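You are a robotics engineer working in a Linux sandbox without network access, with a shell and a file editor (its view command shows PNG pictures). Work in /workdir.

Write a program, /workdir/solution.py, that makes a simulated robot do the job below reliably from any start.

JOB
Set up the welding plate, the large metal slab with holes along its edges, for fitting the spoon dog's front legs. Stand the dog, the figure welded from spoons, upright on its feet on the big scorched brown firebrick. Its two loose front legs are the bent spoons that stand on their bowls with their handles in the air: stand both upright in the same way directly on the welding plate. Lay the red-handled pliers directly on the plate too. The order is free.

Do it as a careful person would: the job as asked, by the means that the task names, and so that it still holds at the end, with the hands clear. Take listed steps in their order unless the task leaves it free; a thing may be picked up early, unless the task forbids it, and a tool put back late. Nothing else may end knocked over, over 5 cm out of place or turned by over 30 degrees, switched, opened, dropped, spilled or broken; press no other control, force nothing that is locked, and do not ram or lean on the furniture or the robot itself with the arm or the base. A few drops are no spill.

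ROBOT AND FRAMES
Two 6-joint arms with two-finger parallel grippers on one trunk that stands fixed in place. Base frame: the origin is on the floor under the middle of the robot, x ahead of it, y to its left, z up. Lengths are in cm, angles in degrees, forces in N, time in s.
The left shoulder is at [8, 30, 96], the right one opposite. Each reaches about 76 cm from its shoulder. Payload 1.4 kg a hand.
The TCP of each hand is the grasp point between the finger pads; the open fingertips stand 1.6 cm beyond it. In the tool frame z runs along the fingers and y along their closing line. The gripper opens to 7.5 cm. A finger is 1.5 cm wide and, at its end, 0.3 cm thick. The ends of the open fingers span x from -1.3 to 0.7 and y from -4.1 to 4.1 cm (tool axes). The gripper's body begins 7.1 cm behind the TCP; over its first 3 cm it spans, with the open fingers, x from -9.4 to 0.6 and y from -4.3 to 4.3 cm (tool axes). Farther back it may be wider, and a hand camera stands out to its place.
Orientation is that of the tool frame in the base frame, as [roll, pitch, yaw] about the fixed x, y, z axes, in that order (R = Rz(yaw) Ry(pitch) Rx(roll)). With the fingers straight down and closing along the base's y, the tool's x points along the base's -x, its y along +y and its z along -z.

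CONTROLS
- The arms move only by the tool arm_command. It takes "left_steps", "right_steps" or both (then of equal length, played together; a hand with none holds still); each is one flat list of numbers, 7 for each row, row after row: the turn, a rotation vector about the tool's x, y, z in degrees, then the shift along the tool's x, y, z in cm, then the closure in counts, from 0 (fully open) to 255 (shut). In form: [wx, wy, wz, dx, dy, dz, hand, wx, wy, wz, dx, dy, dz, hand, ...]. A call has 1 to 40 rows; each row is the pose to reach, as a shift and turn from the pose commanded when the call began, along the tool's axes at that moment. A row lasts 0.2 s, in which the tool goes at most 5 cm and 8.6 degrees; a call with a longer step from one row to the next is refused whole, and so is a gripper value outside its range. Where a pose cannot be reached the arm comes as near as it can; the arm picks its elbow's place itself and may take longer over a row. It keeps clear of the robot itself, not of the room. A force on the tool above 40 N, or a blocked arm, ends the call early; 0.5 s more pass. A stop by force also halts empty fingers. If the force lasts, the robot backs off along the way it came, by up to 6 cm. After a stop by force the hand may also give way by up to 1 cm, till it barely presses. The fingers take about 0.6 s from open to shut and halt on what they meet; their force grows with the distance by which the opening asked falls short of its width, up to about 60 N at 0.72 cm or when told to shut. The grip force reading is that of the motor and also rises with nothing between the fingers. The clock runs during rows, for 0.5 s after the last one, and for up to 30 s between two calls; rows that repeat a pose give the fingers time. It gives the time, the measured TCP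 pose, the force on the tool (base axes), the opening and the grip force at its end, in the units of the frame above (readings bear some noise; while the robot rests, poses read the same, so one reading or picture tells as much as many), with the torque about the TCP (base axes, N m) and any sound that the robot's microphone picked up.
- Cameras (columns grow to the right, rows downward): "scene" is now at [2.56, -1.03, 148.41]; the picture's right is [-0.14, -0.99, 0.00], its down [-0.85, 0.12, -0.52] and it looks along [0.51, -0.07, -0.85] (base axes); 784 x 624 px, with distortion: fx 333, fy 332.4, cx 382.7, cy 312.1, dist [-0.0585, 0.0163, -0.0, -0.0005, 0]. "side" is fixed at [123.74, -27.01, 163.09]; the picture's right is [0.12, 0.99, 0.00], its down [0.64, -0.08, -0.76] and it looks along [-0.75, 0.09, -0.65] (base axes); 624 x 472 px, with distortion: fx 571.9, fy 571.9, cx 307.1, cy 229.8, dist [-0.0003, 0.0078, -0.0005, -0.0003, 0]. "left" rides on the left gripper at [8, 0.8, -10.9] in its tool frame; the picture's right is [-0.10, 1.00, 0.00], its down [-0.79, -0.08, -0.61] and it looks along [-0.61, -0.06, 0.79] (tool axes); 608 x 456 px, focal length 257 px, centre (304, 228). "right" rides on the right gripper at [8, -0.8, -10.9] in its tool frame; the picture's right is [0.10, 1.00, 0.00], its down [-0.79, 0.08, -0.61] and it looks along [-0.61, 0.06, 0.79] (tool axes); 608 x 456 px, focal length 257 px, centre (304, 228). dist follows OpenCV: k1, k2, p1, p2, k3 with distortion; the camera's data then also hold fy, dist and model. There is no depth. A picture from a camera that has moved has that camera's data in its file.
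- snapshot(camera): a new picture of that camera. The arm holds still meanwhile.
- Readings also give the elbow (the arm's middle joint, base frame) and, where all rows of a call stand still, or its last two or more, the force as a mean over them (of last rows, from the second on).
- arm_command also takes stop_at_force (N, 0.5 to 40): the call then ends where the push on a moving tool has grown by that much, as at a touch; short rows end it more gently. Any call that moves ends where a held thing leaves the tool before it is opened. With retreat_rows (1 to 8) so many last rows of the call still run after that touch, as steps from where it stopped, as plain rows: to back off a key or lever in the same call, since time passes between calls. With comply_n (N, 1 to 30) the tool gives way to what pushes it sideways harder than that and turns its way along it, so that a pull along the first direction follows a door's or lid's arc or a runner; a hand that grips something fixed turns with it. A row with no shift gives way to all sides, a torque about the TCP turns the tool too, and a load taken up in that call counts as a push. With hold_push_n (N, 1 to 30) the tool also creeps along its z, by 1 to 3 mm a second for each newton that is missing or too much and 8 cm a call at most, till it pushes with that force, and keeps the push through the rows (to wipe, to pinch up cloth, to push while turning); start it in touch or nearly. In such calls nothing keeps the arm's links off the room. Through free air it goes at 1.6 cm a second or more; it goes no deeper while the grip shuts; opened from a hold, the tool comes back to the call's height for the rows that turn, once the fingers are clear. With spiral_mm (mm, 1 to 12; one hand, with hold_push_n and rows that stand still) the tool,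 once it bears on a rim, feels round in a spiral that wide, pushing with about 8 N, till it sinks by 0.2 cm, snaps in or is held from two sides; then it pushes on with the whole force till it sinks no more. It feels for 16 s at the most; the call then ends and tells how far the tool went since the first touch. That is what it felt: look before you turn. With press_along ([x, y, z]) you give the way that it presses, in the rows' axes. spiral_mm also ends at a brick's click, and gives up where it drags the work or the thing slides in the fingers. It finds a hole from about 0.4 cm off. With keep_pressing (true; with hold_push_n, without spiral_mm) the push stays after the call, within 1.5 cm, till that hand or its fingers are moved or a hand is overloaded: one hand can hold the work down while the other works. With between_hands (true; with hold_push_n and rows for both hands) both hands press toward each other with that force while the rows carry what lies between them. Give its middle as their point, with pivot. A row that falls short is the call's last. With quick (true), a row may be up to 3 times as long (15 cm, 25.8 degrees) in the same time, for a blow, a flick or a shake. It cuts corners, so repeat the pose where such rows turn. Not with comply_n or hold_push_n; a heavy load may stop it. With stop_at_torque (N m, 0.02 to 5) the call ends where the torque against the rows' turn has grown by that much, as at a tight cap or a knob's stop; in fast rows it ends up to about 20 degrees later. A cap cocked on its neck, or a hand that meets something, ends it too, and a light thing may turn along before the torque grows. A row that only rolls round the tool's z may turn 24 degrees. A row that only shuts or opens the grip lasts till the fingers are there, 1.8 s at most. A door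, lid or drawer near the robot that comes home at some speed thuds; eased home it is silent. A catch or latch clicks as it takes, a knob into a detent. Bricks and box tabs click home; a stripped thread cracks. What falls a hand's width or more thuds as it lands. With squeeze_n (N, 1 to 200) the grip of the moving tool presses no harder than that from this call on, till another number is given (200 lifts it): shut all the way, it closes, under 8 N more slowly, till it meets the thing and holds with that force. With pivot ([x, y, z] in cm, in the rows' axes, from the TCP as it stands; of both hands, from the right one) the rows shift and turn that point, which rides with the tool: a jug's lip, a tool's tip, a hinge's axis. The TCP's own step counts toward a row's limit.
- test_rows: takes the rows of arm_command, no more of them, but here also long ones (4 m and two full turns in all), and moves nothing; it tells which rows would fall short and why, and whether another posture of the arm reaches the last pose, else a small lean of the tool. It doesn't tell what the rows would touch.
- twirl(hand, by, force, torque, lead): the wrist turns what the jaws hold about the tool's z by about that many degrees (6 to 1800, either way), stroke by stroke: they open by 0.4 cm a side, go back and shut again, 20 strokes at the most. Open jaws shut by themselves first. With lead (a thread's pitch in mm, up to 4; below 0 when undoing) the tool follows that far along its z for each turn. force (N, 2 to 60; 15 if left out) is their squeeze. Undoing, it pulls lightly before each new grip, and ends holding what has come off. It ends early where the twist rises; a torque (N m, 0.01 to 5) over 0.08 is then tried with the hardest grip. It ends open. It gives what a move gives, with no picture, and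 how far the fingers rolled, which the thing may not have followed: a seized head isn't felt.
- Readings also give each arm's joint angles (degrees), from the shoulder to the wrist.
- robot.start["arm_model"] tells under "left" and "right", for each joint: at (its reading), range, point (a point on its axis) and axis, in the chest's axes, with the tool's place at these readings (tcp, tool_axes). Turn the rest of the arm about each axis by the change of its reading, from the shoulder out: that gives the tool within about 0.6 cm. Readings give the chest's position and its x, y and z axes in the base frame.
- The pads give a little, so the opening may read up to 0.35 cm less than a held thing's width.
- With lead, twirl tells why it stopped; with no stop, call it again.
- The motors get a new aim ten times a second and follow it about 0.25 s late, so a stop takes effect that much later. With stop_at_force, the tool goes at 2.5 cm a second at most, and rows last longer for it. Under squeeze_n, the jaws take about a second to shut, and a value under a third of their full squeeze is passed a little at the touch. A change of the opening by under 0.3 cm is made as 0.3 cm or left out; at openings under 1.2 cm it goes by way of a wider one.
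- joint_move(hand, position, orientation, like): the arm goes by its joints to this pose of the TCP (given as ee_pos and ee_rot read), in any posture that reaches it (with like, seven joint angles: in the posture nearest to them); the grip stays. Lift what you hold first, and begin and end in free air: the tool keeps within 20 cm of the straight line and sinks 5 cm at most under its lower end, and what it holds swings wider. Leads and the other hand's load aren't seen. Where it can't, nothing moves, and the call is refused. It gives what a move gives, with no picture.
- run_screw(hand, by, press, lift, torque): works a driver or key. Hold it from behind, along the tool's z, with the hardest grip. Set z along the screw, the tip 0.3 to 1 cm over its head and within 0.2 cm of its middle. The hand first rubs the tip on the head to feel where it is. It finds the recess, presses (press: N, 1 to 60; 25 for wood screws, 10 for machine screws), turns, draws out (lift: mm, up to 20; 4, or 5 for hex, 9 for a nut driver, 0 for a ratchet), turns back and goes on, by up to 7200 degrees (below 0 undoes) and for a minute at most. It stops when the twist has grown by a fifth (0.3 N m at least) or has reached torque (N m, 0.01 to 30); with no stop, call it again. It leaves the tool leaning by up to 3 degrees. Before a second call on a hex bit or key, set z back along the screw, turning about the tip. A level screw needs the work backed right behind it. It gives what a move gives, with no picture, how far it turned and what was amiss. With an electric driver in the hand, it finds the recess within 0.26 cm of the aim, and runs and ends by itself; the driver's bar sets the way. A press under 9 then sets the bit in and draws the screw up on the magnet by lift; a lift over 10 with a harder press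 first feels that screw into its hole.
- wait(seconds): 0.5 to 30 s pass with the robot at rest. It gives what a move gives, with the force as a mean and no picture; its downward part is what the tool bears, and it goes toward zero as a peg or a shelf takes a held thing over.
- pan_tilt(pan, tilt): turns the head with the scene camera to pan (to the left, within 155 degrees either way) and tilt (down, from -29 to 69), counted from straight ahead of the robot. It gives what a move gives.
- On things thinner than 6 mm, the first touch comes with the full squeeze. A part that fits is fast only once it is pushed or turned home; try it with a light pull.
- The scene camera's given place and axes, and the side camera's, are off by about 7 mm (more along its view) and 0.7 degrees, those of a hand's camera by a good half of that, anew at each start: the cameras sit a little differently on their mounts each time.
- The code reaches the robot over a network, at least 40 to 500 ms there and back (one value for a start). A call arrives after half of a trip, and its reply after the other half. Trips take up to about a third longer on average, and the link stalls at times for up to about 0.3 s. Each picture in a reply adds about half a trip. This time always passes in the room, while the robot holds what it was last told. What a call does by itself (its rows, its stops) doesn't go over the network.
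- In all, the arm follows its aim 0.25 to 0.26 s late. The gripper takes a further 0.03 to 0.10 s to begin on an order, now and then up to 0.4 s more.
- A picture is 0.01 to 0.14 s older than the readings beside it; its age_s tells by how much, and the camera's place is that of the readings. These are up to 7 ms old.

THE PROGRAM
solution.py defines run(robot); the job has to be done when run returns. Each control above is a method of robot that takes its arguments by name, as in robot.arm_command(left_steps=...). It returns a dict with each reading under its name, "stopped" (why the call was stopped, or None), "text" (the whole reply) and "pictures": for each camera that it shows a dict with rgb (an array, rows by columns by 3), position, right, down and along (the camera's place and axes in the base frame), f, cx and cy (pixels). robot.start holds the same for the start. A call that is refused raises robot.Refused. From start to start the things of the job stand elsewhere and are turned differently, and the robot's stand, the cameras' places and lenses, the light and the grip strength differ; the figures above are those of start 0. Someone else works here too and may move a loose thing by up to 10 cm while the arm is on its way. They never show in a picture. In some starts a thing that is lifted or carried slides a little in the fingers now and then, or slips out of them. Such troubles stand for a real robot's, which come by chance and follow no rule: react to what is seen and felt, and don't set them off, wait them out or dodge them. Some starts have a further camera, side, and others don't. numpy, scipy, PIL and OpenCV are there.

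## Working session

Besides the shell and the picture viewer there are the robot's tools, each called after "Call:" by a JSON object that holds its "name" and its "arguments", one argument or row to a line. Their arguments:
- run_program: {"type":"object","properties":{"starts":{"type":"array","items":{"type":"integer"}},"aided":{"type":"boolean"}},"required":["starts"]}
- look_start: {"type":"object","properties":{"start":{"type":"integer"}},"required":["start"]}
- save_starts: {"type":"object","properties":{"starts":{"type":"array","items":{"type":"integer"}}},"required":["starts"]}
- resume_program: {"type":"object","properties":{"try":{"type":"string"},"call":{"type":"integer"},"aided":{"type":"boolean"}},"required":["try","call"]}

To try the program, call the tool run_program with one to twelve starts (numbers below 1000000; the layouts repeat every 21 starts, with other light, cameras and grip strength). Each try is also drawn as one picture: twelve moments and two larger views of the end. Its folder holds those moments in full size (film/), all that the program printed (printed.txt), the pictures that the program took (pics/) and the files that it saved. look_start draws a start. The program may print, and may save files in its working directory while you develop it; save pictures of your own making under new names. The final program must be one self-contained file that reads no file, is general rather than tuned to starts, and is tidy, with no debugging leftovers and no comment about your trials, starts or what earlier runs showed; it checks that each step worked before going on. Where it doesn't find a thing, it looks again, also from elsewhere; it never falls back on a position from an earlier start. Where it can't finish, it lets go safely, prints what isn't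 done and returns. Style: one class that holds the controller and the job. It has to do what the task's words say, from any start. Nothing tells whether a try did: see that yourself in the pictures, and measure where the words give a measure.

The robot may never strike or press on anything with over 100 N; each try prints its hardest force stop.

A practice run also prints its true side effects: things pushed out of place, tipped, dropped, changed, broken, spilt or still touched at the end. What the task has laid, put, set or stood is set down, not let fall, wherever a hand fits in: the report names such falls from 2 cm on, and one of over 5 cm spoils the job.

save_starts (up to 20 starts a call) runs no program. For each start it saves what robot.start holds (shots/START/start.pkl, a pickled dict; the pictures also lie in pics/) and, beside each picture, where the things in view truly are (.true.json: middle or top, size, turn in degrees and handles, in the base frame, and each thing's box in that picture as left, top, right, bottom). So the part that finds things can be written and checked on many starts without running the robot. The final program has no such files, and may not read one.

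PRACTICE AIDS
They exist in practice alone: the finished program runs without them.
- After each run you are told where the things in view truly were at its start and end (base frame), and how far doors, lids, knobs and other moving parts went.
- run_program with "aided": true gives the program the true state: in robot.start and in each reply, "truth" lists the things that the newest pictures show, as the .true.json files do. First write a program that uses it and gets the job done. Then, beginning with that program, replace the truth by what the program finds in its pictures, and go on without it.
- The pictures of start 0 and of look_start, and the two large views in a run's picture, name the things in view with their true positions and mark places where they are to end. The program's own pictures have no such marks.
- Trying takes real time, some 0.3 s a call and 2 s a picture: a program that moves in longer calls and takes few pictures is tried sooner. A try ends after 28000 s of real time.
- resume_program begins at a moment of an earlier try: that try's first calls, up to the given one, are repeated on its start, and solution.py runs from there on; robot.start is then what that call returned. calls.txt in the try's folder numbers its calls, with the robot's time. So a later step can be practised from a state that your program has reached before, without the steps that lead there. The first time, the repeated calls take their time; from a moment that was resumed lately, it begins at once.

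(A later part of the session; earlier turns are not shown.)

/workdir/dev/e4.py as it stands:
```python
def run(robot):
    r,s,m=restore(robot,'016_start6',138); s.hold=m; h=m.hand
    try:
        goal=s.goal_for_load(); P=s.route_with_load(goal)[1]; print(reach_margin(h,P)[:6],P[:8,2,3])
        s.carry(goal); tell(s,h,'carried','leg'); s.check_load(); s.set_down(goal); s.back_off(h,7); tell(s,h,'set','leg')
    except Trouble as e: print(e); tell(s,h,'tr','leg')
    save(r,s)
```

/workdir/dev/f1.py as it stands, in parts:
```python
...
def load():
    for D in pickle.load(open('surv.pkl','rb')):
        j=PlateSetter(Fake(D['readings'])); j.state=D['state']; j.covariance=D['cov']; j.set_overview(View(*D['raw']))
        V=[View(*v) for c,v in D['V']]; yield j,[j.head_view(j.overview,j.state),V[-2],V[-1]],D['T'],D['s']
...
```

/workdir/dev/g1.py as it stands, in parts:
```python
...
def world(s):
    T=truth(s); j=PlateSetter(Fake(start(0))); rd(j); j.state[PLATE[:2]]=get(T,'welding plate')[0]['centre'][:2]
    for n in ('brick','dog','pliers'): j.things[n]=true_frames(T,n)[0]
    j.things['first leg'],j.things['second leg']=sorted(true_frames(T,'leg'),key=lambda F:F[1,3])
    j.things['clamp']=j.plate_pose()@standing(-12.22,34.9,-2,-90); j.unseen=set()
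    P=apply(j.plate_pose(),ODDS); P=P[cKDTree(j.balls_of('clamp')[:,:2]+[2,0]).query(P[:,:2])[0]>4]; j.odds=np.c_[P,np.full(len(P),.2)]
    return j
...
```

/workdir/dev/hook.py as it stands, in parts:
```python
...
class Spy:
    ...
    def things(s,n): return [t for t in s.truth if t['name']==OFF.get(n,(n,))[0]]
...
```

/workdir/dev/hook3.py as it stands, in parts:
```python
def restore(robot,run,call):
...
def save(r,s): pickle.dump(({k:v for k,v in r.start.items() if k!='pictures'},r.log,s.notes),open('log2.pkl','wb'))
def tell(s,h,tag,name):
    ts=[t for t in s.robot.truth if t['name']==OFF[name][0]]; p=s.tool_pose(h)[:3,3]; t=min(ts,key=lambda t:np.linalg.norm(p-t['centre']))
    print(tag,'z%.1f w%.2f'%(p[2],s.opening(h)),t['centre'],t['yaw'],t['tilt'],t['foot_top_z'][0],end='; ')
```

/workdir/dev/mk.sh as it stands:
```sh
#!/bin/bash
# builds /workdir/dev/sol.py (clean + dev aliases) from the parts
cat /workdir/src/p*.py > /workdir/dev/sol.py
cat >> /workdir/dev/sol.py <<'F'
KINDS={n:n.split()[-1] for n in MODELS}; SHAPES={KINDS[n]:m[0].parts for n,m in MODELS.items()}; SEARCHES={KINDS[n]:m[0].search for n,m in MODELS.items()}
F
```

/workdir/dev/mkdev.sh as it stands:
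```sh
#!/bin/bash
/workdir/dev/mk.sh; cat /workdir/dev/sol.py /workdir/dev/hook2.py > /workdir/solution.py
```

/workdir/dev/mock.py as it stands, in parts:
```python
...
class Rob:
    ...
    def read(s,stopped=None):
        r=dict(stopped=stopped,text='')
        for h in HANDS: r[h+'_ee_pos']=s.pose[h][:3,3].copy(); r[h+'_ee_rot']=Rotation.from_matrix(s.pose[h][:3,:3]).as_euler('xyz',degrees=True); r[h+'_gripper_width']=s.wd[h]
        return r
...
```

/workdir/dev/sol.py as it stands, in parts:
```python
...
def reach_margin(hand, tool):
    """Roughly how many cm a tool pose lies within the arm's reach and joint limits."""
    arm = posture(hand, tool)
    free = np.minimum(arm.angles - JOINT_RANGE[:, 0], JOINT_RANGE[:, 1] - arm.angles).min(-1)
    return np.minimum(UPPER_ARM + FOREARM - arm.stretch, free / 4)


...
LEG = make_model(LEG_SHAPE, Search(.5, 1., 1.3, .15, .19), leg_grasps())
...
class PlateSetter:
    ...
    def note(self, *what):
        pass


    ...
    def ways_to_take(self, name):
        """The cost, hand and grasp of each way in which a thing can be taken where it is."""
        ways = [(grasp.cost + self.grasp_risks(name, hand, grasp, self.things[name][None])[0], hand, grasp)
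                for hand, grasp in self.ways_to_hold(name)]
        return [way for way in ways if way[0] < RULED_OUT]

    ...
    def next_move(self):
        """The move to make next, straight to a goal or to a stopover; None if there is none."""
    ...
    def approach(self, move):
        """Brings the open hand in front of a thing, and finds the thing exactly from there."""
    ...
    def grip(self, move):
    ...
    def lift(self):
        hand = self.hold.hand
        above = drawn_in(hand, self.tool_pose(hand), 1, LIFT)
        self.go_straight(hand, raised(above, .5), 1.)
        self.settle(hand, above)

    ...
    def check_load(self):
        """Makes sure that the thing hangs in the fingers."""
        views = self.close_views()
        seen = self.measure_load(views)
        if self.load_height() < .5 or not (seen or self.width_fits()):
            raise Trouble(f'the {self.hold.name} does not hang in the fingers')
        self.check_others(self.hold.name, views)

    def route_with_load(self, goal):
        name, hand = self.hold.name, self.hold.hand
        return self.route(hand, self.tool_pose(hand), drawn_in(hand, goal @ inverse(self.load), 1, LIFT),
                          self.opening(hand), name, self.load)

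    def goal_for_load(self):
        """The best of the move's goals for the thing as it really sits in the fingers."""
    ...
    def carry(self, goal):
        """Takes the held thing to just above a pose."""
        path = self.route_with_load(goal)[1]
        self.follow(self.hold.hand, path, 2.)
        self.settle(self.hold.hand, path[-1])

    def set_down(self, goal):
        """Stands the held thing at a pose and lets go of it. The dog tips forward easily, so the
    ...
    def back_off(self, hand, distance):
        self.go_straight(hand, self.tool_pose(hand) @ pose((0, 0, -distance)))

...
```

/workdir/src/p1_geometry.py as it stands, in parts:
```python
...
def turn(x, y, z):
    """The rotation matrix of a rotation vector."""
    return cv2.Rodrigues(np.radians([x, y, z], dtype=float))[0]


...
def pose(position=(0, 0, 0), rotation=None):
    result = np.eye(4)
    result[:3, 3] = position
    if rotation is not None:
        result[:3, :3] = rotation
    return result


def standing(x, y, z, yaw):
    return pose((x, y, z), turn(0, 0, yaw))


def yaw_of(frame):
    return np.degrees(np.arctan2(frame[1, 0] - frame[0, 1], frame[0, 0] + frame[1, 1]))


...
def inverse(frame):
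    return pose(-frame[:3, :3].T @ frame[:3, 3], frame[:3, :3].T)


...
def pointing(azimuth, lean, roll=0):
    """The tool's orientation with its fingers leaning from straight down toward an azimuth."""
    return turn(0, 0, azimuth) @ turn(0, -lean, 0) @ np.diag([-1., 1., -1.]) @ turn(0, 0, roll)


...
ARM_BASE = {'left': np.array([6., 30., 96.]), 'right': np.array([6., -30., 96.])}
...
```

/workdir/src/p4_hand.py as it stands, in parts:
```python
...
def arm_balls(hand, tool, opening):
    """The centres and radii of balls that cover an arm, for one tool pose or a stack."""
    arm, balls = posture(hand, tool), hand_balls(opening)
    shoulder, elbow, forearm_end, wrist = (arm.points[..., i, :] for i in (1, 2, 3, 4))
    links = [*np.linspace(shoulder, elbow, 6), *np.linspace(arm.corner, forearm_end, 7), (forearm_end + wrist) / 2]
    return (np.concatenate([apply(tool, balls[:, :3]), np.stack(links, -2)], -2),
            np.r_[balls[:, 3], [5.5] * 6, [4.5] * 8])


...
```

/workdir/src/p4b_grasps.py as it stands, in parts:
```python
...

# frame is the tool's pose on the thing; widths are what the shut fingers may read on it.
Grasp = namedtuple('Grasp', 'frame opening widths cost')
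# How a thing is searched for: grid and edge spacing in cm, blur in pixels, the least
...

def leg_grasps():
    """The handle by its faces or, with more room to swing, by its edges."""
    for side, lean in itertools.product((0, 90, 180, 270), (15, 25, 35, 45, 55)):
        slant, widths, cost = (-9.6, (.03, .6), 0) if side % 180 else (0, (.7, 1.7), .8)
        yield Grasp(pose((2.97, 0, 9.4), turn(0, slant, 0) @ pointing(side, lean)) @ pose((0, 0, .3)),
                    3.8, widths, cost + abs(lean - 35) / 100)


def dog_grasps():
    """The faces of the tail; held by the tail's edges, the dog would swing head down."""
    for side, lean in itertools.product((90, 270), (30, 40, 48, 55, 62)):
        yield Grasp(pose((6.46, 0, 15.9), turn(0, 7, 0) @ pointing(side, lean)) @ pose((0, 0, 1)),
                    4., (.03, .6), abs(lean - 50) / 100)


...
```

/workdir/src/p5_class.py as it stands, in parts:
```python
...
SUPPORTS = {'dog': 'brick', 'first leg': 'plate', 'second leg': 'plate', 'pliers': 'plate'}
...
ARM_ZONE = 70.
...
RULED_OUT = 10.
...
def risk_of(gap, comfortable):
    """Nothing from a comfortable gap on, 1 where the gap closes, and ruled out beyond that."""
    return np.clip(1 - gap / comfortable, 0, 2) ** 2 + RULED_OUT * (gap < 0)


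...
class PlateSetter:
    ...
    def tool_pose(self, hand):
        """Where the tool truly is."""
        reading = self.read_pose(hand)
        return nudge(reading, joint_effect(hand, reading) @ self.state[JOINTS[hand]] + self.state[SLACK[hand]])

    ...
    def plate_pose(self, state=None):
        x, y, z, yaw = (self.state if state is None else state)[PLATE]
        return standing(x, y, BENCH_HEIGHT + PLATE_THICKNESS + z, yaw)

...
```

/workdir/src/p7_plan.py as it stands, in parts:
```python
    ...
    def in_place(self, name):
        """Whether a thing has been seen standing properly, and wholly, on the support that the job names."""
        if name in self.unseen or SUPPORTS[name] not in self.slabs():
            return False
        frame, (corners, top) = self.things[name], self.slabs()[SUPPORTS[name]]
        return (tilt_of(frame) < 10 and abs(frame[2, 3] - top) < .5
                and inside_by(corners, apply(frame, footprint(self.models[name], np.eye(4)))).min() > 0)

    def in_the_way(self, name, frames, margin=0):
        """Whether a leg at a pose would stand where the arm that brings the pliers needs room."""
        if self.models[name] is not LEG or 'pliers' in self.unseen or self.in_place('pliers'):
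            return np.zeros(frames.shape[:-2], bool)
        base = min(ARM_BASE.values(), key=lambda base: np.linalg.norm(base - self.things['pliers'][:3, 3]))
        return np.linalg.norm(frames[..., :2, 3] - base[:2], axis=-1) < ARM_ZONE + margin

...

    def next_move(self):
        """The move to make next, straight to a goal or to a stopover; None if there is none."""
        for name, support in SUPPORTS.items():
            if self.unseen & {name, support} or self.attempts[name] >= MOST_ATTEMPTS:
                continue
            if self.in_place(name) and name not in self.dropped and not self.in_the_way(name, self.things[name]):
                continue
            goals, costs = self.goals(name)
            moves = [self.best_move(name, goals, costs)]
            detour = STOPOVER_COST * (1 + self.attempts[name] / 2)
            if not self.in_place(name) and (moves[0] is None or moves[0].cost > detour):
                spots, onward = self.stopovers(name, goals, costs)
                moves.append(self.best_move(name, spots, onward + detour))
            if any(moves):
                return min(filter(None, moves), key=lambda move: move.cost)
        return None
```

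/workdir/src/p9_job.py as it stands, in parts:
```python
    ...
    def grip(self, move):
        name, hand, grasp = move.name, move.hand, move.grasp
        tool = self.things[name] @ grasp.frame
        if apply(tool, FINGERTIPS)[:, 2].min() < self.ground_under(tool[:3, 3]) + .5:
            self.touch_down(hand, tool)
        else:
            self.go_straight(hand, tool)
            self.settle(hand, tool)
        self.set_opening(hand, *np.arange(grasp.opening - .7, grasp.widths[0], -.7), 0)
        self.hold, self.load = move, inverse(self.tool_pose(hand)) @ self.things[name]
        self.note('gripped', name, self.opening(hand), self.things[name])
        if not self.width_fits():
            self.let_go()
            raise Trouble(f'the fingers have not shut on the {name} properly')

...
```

View /workdir/dev/v.png

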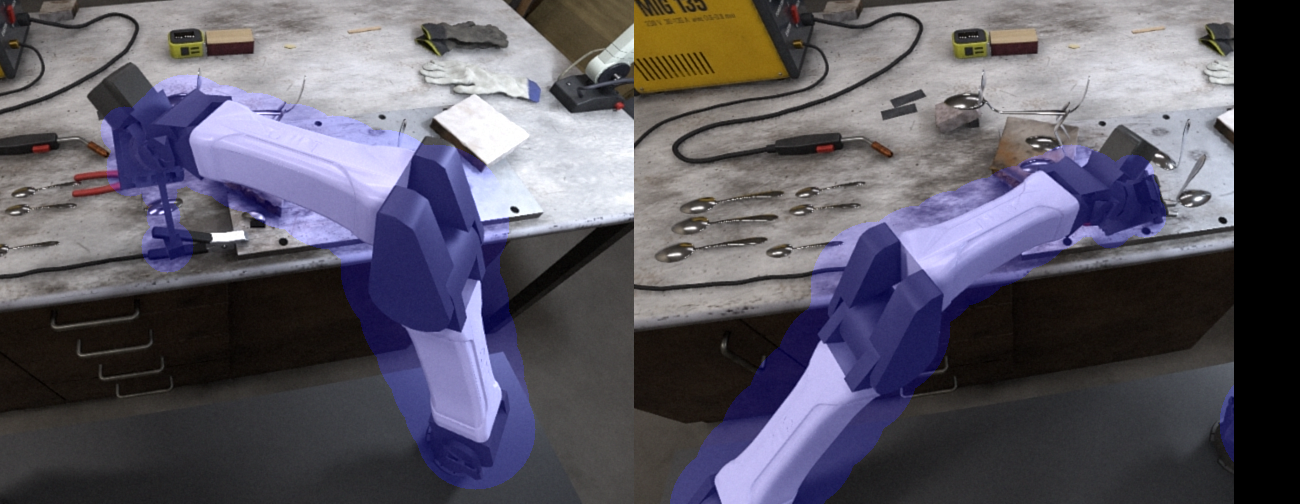

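```bash
cd /workdir/src && python - <<'E'
p=open('p4_hand.py').read()
p=p.replace("""np.linspace(arm.corner, forearm_end, 7), (forearm_end + wrist) / 2]""","""np.linspace(arm.corner, forearm_end, 7),
             (forearm_end + wrist) / 2, wrist - 5 * arm.axes[..., 4, :]]""").replace("[4.5] * 8])","[4.5] * 9])")
open('p4_hand.py','w').write(p)
E
cd ../dev; ./mk.sh; cat sol.py hook2.py hook3.py e4.py > ../solution.py; export OMP_NUM_THREADS=1 OPENBLAS_NUM_THREADS=1; python - <<'E'
import sys; sys.path.insert(0,'..')
import solution as S, pickle
class F:
    Refused=Exception; start=pickle.load(open('../runs/016_start6/log2.pkl','rb'))[0]
r,s,m=S.restore(F,'016_start6',138); s.hold=m; g=s.goal_for_load(); P=s.route_with_load(g)[1]; print(S.reach_margin('right',P)[:6],P[:8,2,3])
E
```

```text
[1.33 1.85 2.33 2.77 3.18 3.55] [ 97.58  98.58  99.58 100.58 101.58 102.58 103.58 104.58]
```

Call:
{"name": "resume_program", "arguments": {
  "try": "016_start6",
  "call": 138,
  "aided": true
}}

```text
start 6: the program ran to its end; ended at 283 s after 1 calls; force stops 0; side effects: front leg tipped; front leg was dropped, not set down; bent spoon leg was let fall 5 cm into its place; picture: runs/017_start6/film.png
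truly, at the start (base frame, cm): spoon dog middle [58.6, -22.2, 96.2], turned -152.0 degrees; scorched firebrick middle [56.9, -3.2, 88.5], turned -90.0 degrees; bent spoon leg middle [48.9, 16.6, 91.1], turned 25.0 degrees; welding plate middle [53.8, -25.3, 86.0], turned -90.0 degrees; bent spoon leg middle [46.0, 28.1, 91.1], turned 62.0 degrees; pliers middle [58.2, 23.9, 85.8], turned -90.0 degrees; teaspoon middle [46.5, 41.0, 85.4], turned -90.0 degrees; earth clamp middle [41.3, 9.6, 86.2], turned -90.0 degrees; earth clamp lever middle [41.3, 10.0, 89.8], turned to -1.0 degrees (shut 0.0, open 22.0); teaspoon middle [54.9, 38.5, 85.4], turned -93.0 degrees; spoon handle middle [49.1, 52.5, 85.4], turned to 0.0 degrees (shut 0.0, open 90.0); teaspoon middle [59.7, 38.0, 85.4], turned -86.0 degrees; steel shim middle [43.6, -1.0, 87.3], turned -98.0 degrees; spoon handle middle [54.2, 51.5, 85.4], turned to 0.0 degrees (shut 0.0, open 90.0); top bench drawer middle [58.0, 30.2, 71.5], slid to 0.0 (shut 0.0, open 38.0); spoon handle offcut middle [45.4, -0.5, 87.5], turned -112.0 degrees
truly, at the end (base frame, cm): spoon dog middle [60.4, 2.0, 99.1], turned -108.0 degrees; scorched firebrick middle [56.9, -3.2, 88.5], turned -90.0 degrees; bent spoon leg middle [54.5, 24.0, 87.2], turned -60.0 degrees; welding plate middle [53.8, -25.3, 86.0], turned -90.0 degrees; bent spoon leg middle [52.9, -25.1, 93.1], turned 41.0 degrees; pliers middle [58.2, 23.9, 85.8], turned -90.0 degrees; earth clamp lever middle [41.3, 10.0, 89.8], turned to -1.0 degrees (shut 0.0, open 22.0); earth clamp middle [41.3, 9.6, 86.2], turned -90.0 degrees; spoon handle offcut middle [45.4, -0.5, 87.5], turned -112.0 degrees; steel shim middle [43.6, -1.0, 87.3], turned -98.0 degrees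; teaspoon middle [46.5, 41.0, 85.4], turned -90.0 degrees; teaspoon middle [54.9, 38.5, 85.4], turned -93.0 degrees; spoon handle middle [49.1, 52.5, 85.4], turned to 0.0 degrees (shut 0.0, open 90.0); broken firebrick middle [74.9, 11.5, 88.1], turned -90.0 degrees; spoon handle middle [54.2, 51.5, 85.4], turned to 0.0 degrees (shut 0.0, open 90.0); steel block middle [75.0, 8.3, 86.2], turned -90.0 degrees
truly, parts that move: earth clamp lever turns from 0 (shut) to 22 (open) degrees: -1 at the start, -1 to -1 on the way, -1 at the end; spoon handle turns from 0 (shut) to 90 (open) degrees: 0 at the start, 0 to 0 on the way, 0 at the end; spoon handle turns from 0 (shut) to 90 (open) degrees: 0 at the start, 0 to 0 on the way, 0 at the end; top bench drawer slides from 0 (shut) to 380 (open) mm: 0 at the start, 0 to 0 on the way, 0 at the end; spoon handle turns from 0 (shut) to 90 (open) degrees: 0 at the start, 0 to 0 on the way, 0 at the end; torch trigger slides from 0 (shut) to 5 (open) mm: -0 at the start, -0 to -0 on the way, -0 at the end; spoon handle turns from 0 (shut) to 90 (open) degrees: 0 at the start, 0 to 0 on the way, 0 at the end
[1.33 1.85 2.33 2.77 3.18 3.55] [ 97.58  98.58  99.58 100.58 101.58 102.58 103.58 104.58]
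the right arm stopped: stopped in row 7 (right hand): the held thing left the tool; the commanded pose is now the measured one
tr z103.1 w0.00 [54.5, 24.0, 87.2] -60.0 89 84.9;
```

```bash
cd /workdir/dev; export OMP_NUM_THREADS=1 OPENBLAS_NUM_THREADS=1; python an.py ../runs/013_start6 ../runs/013_start3| cut -c1-330; cat > e5.py <<'E'
def run(robot):
    r,s,m=restore(robot,'016_start6',123); LEG.grasps[:]=[g for g in LEG.grasps if g.widths[0]<.5]
    m=s.next_move(); h=m.hand; print(m.name,h,m.cost); s.note('move',m)
    try:
        s.approach(m); s.grip(m); s.lift(); tell(s,h,'up','leg'); s.check_load(); goal=s.goal_for_load()
        s.carry(goal); tell(s,h,'carried','leg'); s.check_load(); s.set_down(goal); s.back_off(h,7); tell(s,h,'set','leg')
    except Trouble as e: print(e); tell(s,h,'tr','leg')
    save(r,s)
E
cat sol.py hook2.py hook3.py e5.py > ../solution.py
```

```text
../runs/013_start6 196 cpu 190
17 dogR 3.0 az-56 l48 w0.0 (53,-25)>(56,-3): near 0.33 -0.1,-0.2,0.0 y-2 t0/0; w0.15 -0.2,-0.2,0.0 y-2 t0/0; load 0.29 -0.1,-0.0,0.1 y-1 t1/1; g1.1(58,-5); load 0.31 0.1,-0.1,0.2 y1 t1/1; dn5 0.0; land 0.2,-0.1,0.1 y-2 t1/2; rel -0.3,-0.1,0.2 y1 t0/0; [dog 0.21 0.2,-0.3,0.1 y-1 t0/0]
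53 firL 2.7 az-18 l45 w0.0 (45,27)>(45,-13): near 0.44 0.2,0.4,0.0 y-0 t0/0; w0.11 0.1,0.4,0.0 y-0 t0/1; load 0.46 0.1,0.4,0.0 y1 t3/1; g2.4(45,-13); load 0.37 0.3,0.3,0.1 y2 t3/2; dn6 0.1; land 0.2,0.1,0.1 y2 t1/2; rel -0.3,0.6,0.1 y3 t0/0;
89 firR 0.4 az59 l35 w0.7 (45,-13)>(47,-29): near 0.38 0.3,0.3,0.0 y-0 t0/0; w1.25 0.2,0.3,0.0 y-0 t0/0; load 0.17 -0.1,-0.2,2.0 y-3 t4/13; g0.1(47,-29); load 0.17 0.1,0.1,2.0 y-2 t1/9; dn7 1.5; land 0.9,0.8,1.4 y2 t2/6; rel 1.7,1.7,-0.2 y2 t0/0;
125 secR 2.4 az23 l54 w0.7 (48,15)>(59,-36): near 0.25 0.8,0.3,-0.1 y1 t0/0; w1.18 0.9,0.4,-0.1 y1 t0/1; load 0.26 0.6,0.3,0.2 y0 t3/2; g0.9(59,-33); load 0.43 0.6,0.1,0.0 y2 t2/2; dn5 0.1; land 0.6,0.1,-0.0 y3 t0/2; rel 0.7,-0.1,0.1 y4 t0/0;
156 pliL 3.3 az-59 l42 w3.8 (59,23)>(43,-17): near 0.47 0.1,0.5,-0.0 y1 t0/1; dn7 0.2; w4.85 -0.5,0.3,-0.1 y-6 t0/4; load 0.32 0.1,0.1,-0.2 y-0 t1/4; g0.7(43,-17); !!178 the left arm stopped: stopped in row 9 (left hand): the held thing left the tool; the commanded pose is now the measured one [dog 0.22 0.4,-0.3,-0.0 y-1 t0/0] [
../runs/013_start3 182 cpu 153
17 dogR 1.4 az-58 l62 w0.0 (53,-29)>(56,-8): near 0.26 0.1,-0.1,0.1 y-2 t0/0; w0.17 0.0,-0.1,0.1 y-2 t0/0; load 0.28 0.0,-0.2,0.1 y-1 t0/1; g0.7(56,-8); !!37 the dog has slipped out of the fingers [dog 0.21 0.1,-0.2,0.1 y-0 t0/0]
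43 firR 1.3 az81 l54 w0.7 (49,10)>(49,-29): near 0.32 0.2,0.3,0.0 y0 t0/0; w1.26 0.1,0.1,0.0 y-1 t0/1; load 0.27 0.2,0.2,-0.1 y-1 t1/1; g0.5(52,-26); load 0.36 0.5,0.6,0.1 y0 t2/3; dn6 -0.2; land 0.6,0.7,-0.2 y1 t1/1; rel 0.8,0.2,0.0 y1 t0/0;
76 secL 3.1 az2 l55 w0.0 (46,22)>(43,-17): near 0.41 0.2,0.0,-0.0 y-3 t0/0; w0.15 -0.0,0.1,-0.0 y0 t0/0; load 0.40 0.1,0.0,-0.1 y0 t3/1; g2.6(45,-17); load 0.40 0.1,0.2,-0.1 y-1 t1/3; dn6 -0.3; land 0.0,0.2,-0.1 y-1 t1/1; rel -0.1,0.2,0.0 y-1 t0/0;
110 secR 0.4 az41 l35 w0.7 (45,-17)>(47,-41): near 0.37 0.2,0.1,-0.0 y-2 t0/0; w1.24 0.2,0.1,-0.0 y-2 t0/0; load 0.33 0.1,0.0,-0.1 y-2 t1/1; g0.2(46,-41); load 0.36 0.2,0.0,0.1 y-1 t1/0; dn6 0.0; land 0.2,0.0,0.0 y-1 t0/1; rel 0.5,-0.2,-0.0 y-1 t0/0; [dog 0.22 0.1,0.0,0.1 y-1 t0/0]
142 pliL 2.7 az-66 l41 w3.8 (58,19)>(43,-20): near 0.48 0.0,0.3,-0.0 y1 t0/1; dn6 0.1; w4.96 -0.2,0.3,-0.0 y-3 t0/2; load 0.36 -0.0,0.1,-0.1 y0 t1/2; g1.4(43,-20); load 0.33 0.0,0.2,0.1 y-0 t0/2; dn4 0.2; land 0.0,0.1,0.1 y-0 t1/1; rel -0.3,0.4,0.0 y-0 t0/1; [dog 0.21 0.0,-0.1,0.1 y-1 t0/0]
```

Call:
{"name": "resume_program", "arguments": {
  "try": "016_start6",
  "call": 123,
  "aided": true
}}

```text
start 6: the program ran to its end; ended at 287 s after 29 calls; force stops 0; side effects: none; picture: runs/018_start6/film.png
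truly, at the start (base frame, cm): spoon dog middle [58.6, -22.2, 96.2], turned -152.0 degrees; scorched firebrick middle [56.9, -3.2, 88.5], turned -90.0 degrees; bent spoon leg middle [48.9, 16.6, 91.1], turned 25.0 degrees; welding plate middle [53.8, -25.3, 86.0], turned -90.0 degrees; bent spoon leg middle [46.0, 28.1, 91.1], turned 62.0 degrees; pliers middle [58.2, 23.9, 85.8], turned -90.0 degrees; teaspoon middle [46.5, 41.0, 85.4], turned -90.0 degrees; earth clamp middle [41.3, 9.6, 86.2], turned -90.0 degrees; earth clamp lever middle [41.3, 10.0, 89.8], turned to -1.0 degrees (shut 0.0, open 22.0); teaspoon middle [54.9, 38.5, 85.4], turned -93.0 degrees; spoon handle middle [49.1, 52.5, 85.4], turned to 0.0 degrees (shut 0.0, open 90.0); teaspoon middle [59.7, 38.0, 85.4], turned -86.0 degrees; steel shim middle [43.6, -1.0, 87.3], turned -98.0 degrees; spoon handle middle [54.2, 51.5, 85.4], turned to 0.0 degrees (shut 0.0, open 90.0); top bench drawer middle [58.0, 30.2, 71.5], slid to 0.0 (shut 0.0, open 38.0); spoon handle offcut middle [45.4, -0.5, 87.5], turned -112.0 degrees
truly, at the end (base frame, cm): spoon dog middle [60.4, 2.0, 99.1], turned -108.0 degrees; scorched firebrick middle [56.9, -3.2, 88.5], turned -90.0 degrees; bent spoon leg middle [45.7, -14.2, 93.1], turned 41.0 degrees; welding plate middle [53.8, -25.3, 86.0], turned -90.0 degrees; bent spoon leg middle [52.9, -25.1, 93.1], turned 41.0 degrees; pliers middle [58.2, 23.9, 85.8], turned -90.0 degrees; steel shim middle [43.6, -1.0, 87.3], turned -98.0 degrees; spoon handle offcut middle [45.4, -0.5, 87.5], turned -112.0 degrees; earth clamp lever middle [41.3, 10.0, 89.8], turned to -1.0 degrees (shut 0.0, open 22.0); earth clamp middle [41.3, 9.6, 86.2], turned -90.0 degrees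; white firebrick middle [58.9, -51.1, 88.4], turned -90.0 degrees; steel block middle [75.0, 8.3, 86.2], turned -90.0 degrees; broken firebrick middle [74.9, 11.5, 88.1], turned -90.0 degrees
truly, parts that move: earth clamp lever turns from 0 (shut) to 22 (open) degrees: -1 at the start, -1 to -1 on the way, -1 at the end; spoon handle turns from 0 (shut) to 90 (open) degrees: 0 at the start, 0 to 0 on the way, 0 at the end; spoon handle turns from 0 (shut) to 90 (open) degrees: 0 at the start, 0 to 0 on the way, 0 at the end; top bench drawer slides from 0 (shut) to 380 (open) mm: 0 at the start, 0 to 0 on the way, 0 at the end; spoon handle turns from 0 (shut) to 90 (open) degrees: 0 at the start, 0 to 0 on the way, 0 at the end; torch trigger slides from 0 (shut) to 5 (open) mm: -0 at the start, -0 to -0 on the way, -0 at the end
second leg left 3.042342862692702
up z96.6 w0.13 [47.9, 16.8, 93.8] 25.0 0 87.8; carried z98.8 w0.13 [45.2, -13.3, 96.0] 42.0 1 89.9; set z100.2 w3.63 [45.7, -14.2, 93.1] 41.0 0 87.0;
```

```bash
cd /workdir/dev; export OMP_NUM_THREADS=1 OPENBLAS_NUM_THREADS=1; cat > g3.py <<'E'
from g1 import *
ALL=list(LEG.grasps)
for s in range(21):
    j=world(s); j.things['dog']=j.things['brick']@standing(-1,0,3,70)
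    j.things['dog']=standing(*(j.plate_pose()[:2,3]+[4.5,22.3]),90,-109); out=[]
    for n in ('first leg','second leg'):
        W=j.ways_to_take(n); F=j.things[n]
        f=[w for w in W if w[2].widths[0]<.5]; e=[w for w in W if w[2].widths[0]>.5]
        b=lambda L:'--' if not L else (lambda w:'%s%.1f r%.1f'%(w[1][0],w[0],reach_margin(w[1],F@w[2].frame)))(min(L,key=lambda w:w[0]))
        out.append('(%d,%d,y%d) F %s E %s'%(*F[:2,3],yaw_of(F),b(f),b(e)))
    print(s,' | '.join(out))
E
python g3.py
```

```text
0 (50,11,y98) F l0.0 r8.3 E l0.9 r5.5 | (46,23,y-89) F l0.0 r15.4 E --
1 (51,4,y99) F l0.0 r4.0 E l1.0 r5.8 | (50,15,y-156) F l0.0 r7.2 E l0.8 r10.2
2 (51,16,y104) F l0.0 r9.3 E l1.3 r6.6 | (46,27,y33) F l0.0 r12.2 E l0.8 r12.6
3 (50,9,y81) F l0.0 r8.9 E r1.8 r1.8 | (47,22,y-80) F l0.0 r14.6 E l0.9 r6.7
4 (54,11,y48) F l0.0 r6.2 E l2.4 r2.4 | (52,23,y-101) F l0.0 r11.0 E --
5 (49,10,y41) F l0.0 r10.1 E l0.9 r5.8 | (47,22,y-80) F l0.0 r14.6 E l0.9 r6.7
6 (48,16,y25) F l0.2 r5.4 E l0.8 r8.8 | (45,27,y62) F l0.0 r15.1 E l0.8 r8.2
7 (50,10,y34) F l0.2 r5.5 E l0.9 r6.2 | (47,22,y-80) F l0.0 r14.6 E l0.9 r6.7
8 (49,13,y-5) F l0.1 r4.9 E l0.8 r8.8 | (50,21,y-151) F l0.0 r7.7 E l0.8 r11.5
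9 (44,17,y-25) F l0.1 r6.6 E l0.8 r14.0 | (42,27,y-80) F l0.0 r14.6 E l1.0 r6.7
10 (47,14,y-110) F l0.0 r13.5 E r0.9 r3.7 | (42,24,y-29) F l0.1 r9.9 E l0.8 r14.4
11 (54,16,y36) F l0.1 r6.5 E l1.0 r5.7 | (55,25,y165) F -- E l0.8 r11.3
12 (52,14,y-110) F l0.0 r9.4 E r1.0 r3.7 | (46,24,y-2) F l0.2 r6.4 E l0.8 r14.1
13 (55,11,y55) F l0.1 r6.4 E -- | (52,22,y-80) F l0.1 r10.5 E l1.1 r6.0
14 (49,11,y-11) F r0.4 r3.9 E l0.8 r7.9 | (47,22,y-80) F l0.0 r14.6 E l0.9 r6.7
15 (50,16,y12) F l0.0 r7.2 E l0.8 r8.4 | (47,27,y-80) F l0.0 r15.3 E l1.6 r6.0
16 (49,10,y35) F l0.0 r9.6 E l0.8 r4.6 | (47,22,y-80) F l0.0 r14.6 E l0.9 r6.7
17 (50,5,y74) F l0.0 r7.3 E r1.0 r5.2 | (49,15,y-177) F -- E l0.8 r13.3
18 (54,17,y21) F l0.5 r3.0 E l0.8 r4.8 | (50,30,y-4) F l1.2 r4.9 E l0.8 r10.9
19 (50,11,y46) F l0.0 r9.9 E l1.2 r4.6 | (51,22,y-172) F -- E l0.8 r13.8
20 (46,6,y79) F l0.1 r10.5 E r1.0 r3.9 | (42,17,y-80) F l0.1 r14.9 E l0.8 r9.2
```

```bash
cd /workdir/src && python - <<'E'
def sub(f,a,b,c=1):
    p=open(f).read(); assert p.count(a)>=1,(f,a); open(f,'w').write(p.replace(a,b))
p=open('p4b_grasps.py').read()
a=p.index("def leg_grasps"); b=p.index("def dog_grasps")
p=p[:a]+'''def leg_grasps():
    """The faces of the handle; by its thin edges it would squirt out. A hand that comes
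    somewhat askew turns the leg as it shuts."""
    point = pose((2.97, 0, 9.4))
    for side, lean, skew in itertools.product((90, 270), (25, 35, 45, 55), (0, 22, -22)):
        twist = point @ standing(0, 0, 0, skew) @ inverse(point)
        yield Grasp(twist @ point @ pose(rotation=turn(0, -9.6, 0) @ pointing(side, lean)) @ pose((0, 0, .3)),
                    3.8, (.03, .6), abs(lean - 35) / 100 + abs(skew) / 50, twist)


'''+p[b:]
p=p.replace("""# frame is the tool's pose on the thing; widths are what the shut fingers may read on it.
Grasp = namedtuple('Grasp', 'frame opening widths cost')""","""# frame is the tool's pose on the thing, widths are what the shut fingers may read on it,
# and twist is how the thing moves as they shut.
Grasp = namedtuple('Grasp', 'frame opening widths cost twist', defaults=(np.eye(4),))""")
open('p4b_grasps.py','w').write(p)
sub('p9_job.py',"""        self.hold, self.load = move, inverse(self.tool_pose(hand)) @ self.things[name]
""","""        self.things[name] = self.things[name] @ grasp.twist
        self.hold, self.load = move, inverse(self.tool_pose(hand)) @ self.things[name]
""")
E
cd ../dev; ./mk.sh; export OMP_NUM_THREADS=1 OPENBLAS_NUM_THREADS=1; (python g1.py 11 17 14 > o0.txt &  python g1.py 19 18 8 > o1.txt; wait); cat o0.txt o1.txt | sed -e 's/ y[-0-9]*//g' -e 's/,87//g'; ./mkdev.sh
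```

```text
11 dogR 1.6[62,-4,90 az-58>-16 l62 r7.0/3.6] firL 3.5[49,-11 az-44>-20 l45 r9.6/3.1] firR 0.7[55,-23 az-20>-20 l45 r8.8/9.5] secL 4.6[49,-13 az62>-22 l45 r5.5/2.8] secR 0.6[50,-41 az3>3 l36 r9.7/11.2] pliL 2.4[49,-20 az-61>-61 l46 r5.8/4.6] [] 38s
17 dogR 1.3[58,-12,90 az-57>-35 l55 r10.9/5.3] firR 1.9[44,-52 az15>11 l45 r3.7/13.8] secL 4.2[51,1,85 az-78>-1 l36 r8.1/3.8] secR 0.9[44,-32 az-19>-19 l45 r4.2/13.4] pliL 4.3[55,7,85 az-55>-45 l23 r4.5/6.4] pliR 4.1[61,-36 az49>39 l27 r2.9/3.9] [] 46s
14 dogR 1.2[58,-8,90 az-57>-25 l55 r9.8/5.2] firR 1.7[46,-30 az72>63 l55 r3.9/8.4] secL 3.1[45,-17 az3>-36 l55 r12.7/4.8] secR 0.8[61,-28 az-39>-39 l45 r10.6/5.1] pliL 3.5[48,-22 az-61>-41 l46 r9.1/3.0] [] 32s
19 dogR 1.2[58,-8,90 az-57>-25 l55 r9.8/5.2] firL 3.2[45,-19 az-37>-43 l55 r16.1/4.6] firR 0.8[48,-44 az-36>-36 l36 r8.9/11.8] secL 3.8[45,-17 az-66>-94 l55 r9.2/3.1] secR 0.4[52,-26 az83>63 l36 r7.1/7.3] pliL 2.8[43,-23 az-71>-71 l43 r6.8/3.5] [] 43s
18 dogR 1.6[62,-4,90 az-58>-16 l62 r7.0/3.6] firL 3.7[49,-15 az-40>-21 l55 r13.7/3.2] firR 0.8[54,-34 az-36>-36 l36 r5.6/7.1] secL 3.7[49,-15 az-65>-21 l55 r8.5/3.2] secR 0.8[58,-20 az-36>-6 l36 r5.6/4.0] pliL 2.1[49,-20 az-61>-61 l46 r5.8/4.6] [] 38s
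8 dogR 1.2[58,-8,90 az-57>-25 l55 r9.8/5.2] firR 1.9[48,-29 az56>61 l55 r4.4/8.9] secL 3.0[45,-17 az-67>-36 l55 r9.4/4.8] secR 0.8[58,-40 az-43>-43 l36 r7.8/4.4] pliL 3.2[43,-23 az-71>-81 l43 r6.8/2.9] [] 31s
```

```bash
cd /workdir/src && python - <<'E'
p=open('p7_plan.py').read()
a=p.index("    def in_the_way"); b=p.index("    def next_move")
p=p[:a]+'''    def room_left(self, name, frames):
        """How far a leg at a pose would stand outside the zone of the arm that is yet to bring the pliers."""
        if self.models[name] is not LEG or 'pliers' in self.unseen or self.in_place('pliers'):
            return np.full(frames.shape[:-2], np.inf)
        base = min(ARM_BASE.values(), key=lambda base: np.linalg.norm(base - self.things['pliers'][:3, 3]))
        return np.linalg.norm(frames[..., :2, 3] - base[:2], axis=-1) - ARM_ZONE

    def goals(self, name):
        """The poses in which a thing may end, and their costs."""
        spots, costs = self.spots(name, SUPPORTS[name], np.eye(4), 1.5, 10)
        totals = costs + risk_of(self.room_left(name, spots) - 1.5, 10)
        free = totals < RULED_OUT
        return (spots[free], totals[free]) if free.any() else (spots, costs)

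'''+p[b:]
p=p.replace("and not self.in_the_way(name, self.things[name]):","and self.room_left(name, self.things[name]) > 0:")
open('p7_plan.py','w').write(p)
E
cd ../dev; ./mk.sh; export OMP_NUM_THREADS=1 OPENBLAS_NUM_THREADS=1; (python g1.py 17 1 20 > o0.txt &  (python g1.py 9 0; python mock.py 11) > o1.txt; wait); cat o0.txt o1.txt | sed -e 's/ y[-0-9]*//g' -e 's/,87//g' -e 's/ az[-0-9>]*//g'; ./mkdev.sh
```

```text
17 dogR 1.3[58,-12,90 l55 r10.9/5.3] firR 1.9[49,-47 l45 r3.7/12.9] secL 4.3[51,1,85 l36 r8.1/3.8] secR 1.2[61,-34 l45 r4.2/7.3] pliL 2.7[43,-26 l46 r10.8/3.3] [] 30s
1 dogR 1.3[58,-12,90 l55 r10.9/5.3] firR 1.3[49,-40 l45 r4.3/15.7] secL 3.7[45,-21 l55 r9.7/3.1] secR 1.1[61,-30 l36 r9.3/3.5] pliL 2.9[43,-26 l46 r10.8/3.3] [] 28s
20 dogR 1.4[54,-12,90 l48 r11.1/6.6] firR 1.6[40,-52 l45 r3.4/15.1] secR 3.3[56,-35 l55 r3.6/14.6] pliL 2.4[38,-29 l46 r11.1/3.2] [] 32s
9 dogR 3.5[54,-4,90 l48 r7.0/5.2] firR 3.0[52,-36 l45 r2.4/6.1] secL 3.4[41,-13 l45 r11.9/3.8] secR 0.7[40,-42 l36 r10.5/14.5] pliL 2.0[38,-17 l23 r9.4/2.7] [] 30s
0 dogR 1.2[58,-8,90 l55 r9.8/5.2] firR 2.1[61,-36 l55 r3.6/10.6] secL 3.0[45,-19 l55 r11.2/3.3] secR 0.7[46,-42 l36 r8.5/13.2] pliL 2.1[44,-24 l46 r9.1/3.7] [] 37s
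dogR 1.6[62,-4,90 l62 r7.0/3.6] firL 3.5[49,-11 l45 r9.6/3.1] firR 0.7[58,-34 l36 r6.7/5.1] secL 4.6[49,-13 l45 r5.5/2.8] secR 0.7[49,-46 l36 r8.4/11.1] pliL 1.8[49,-20 l46 r5.8/4.6] calls 109
```

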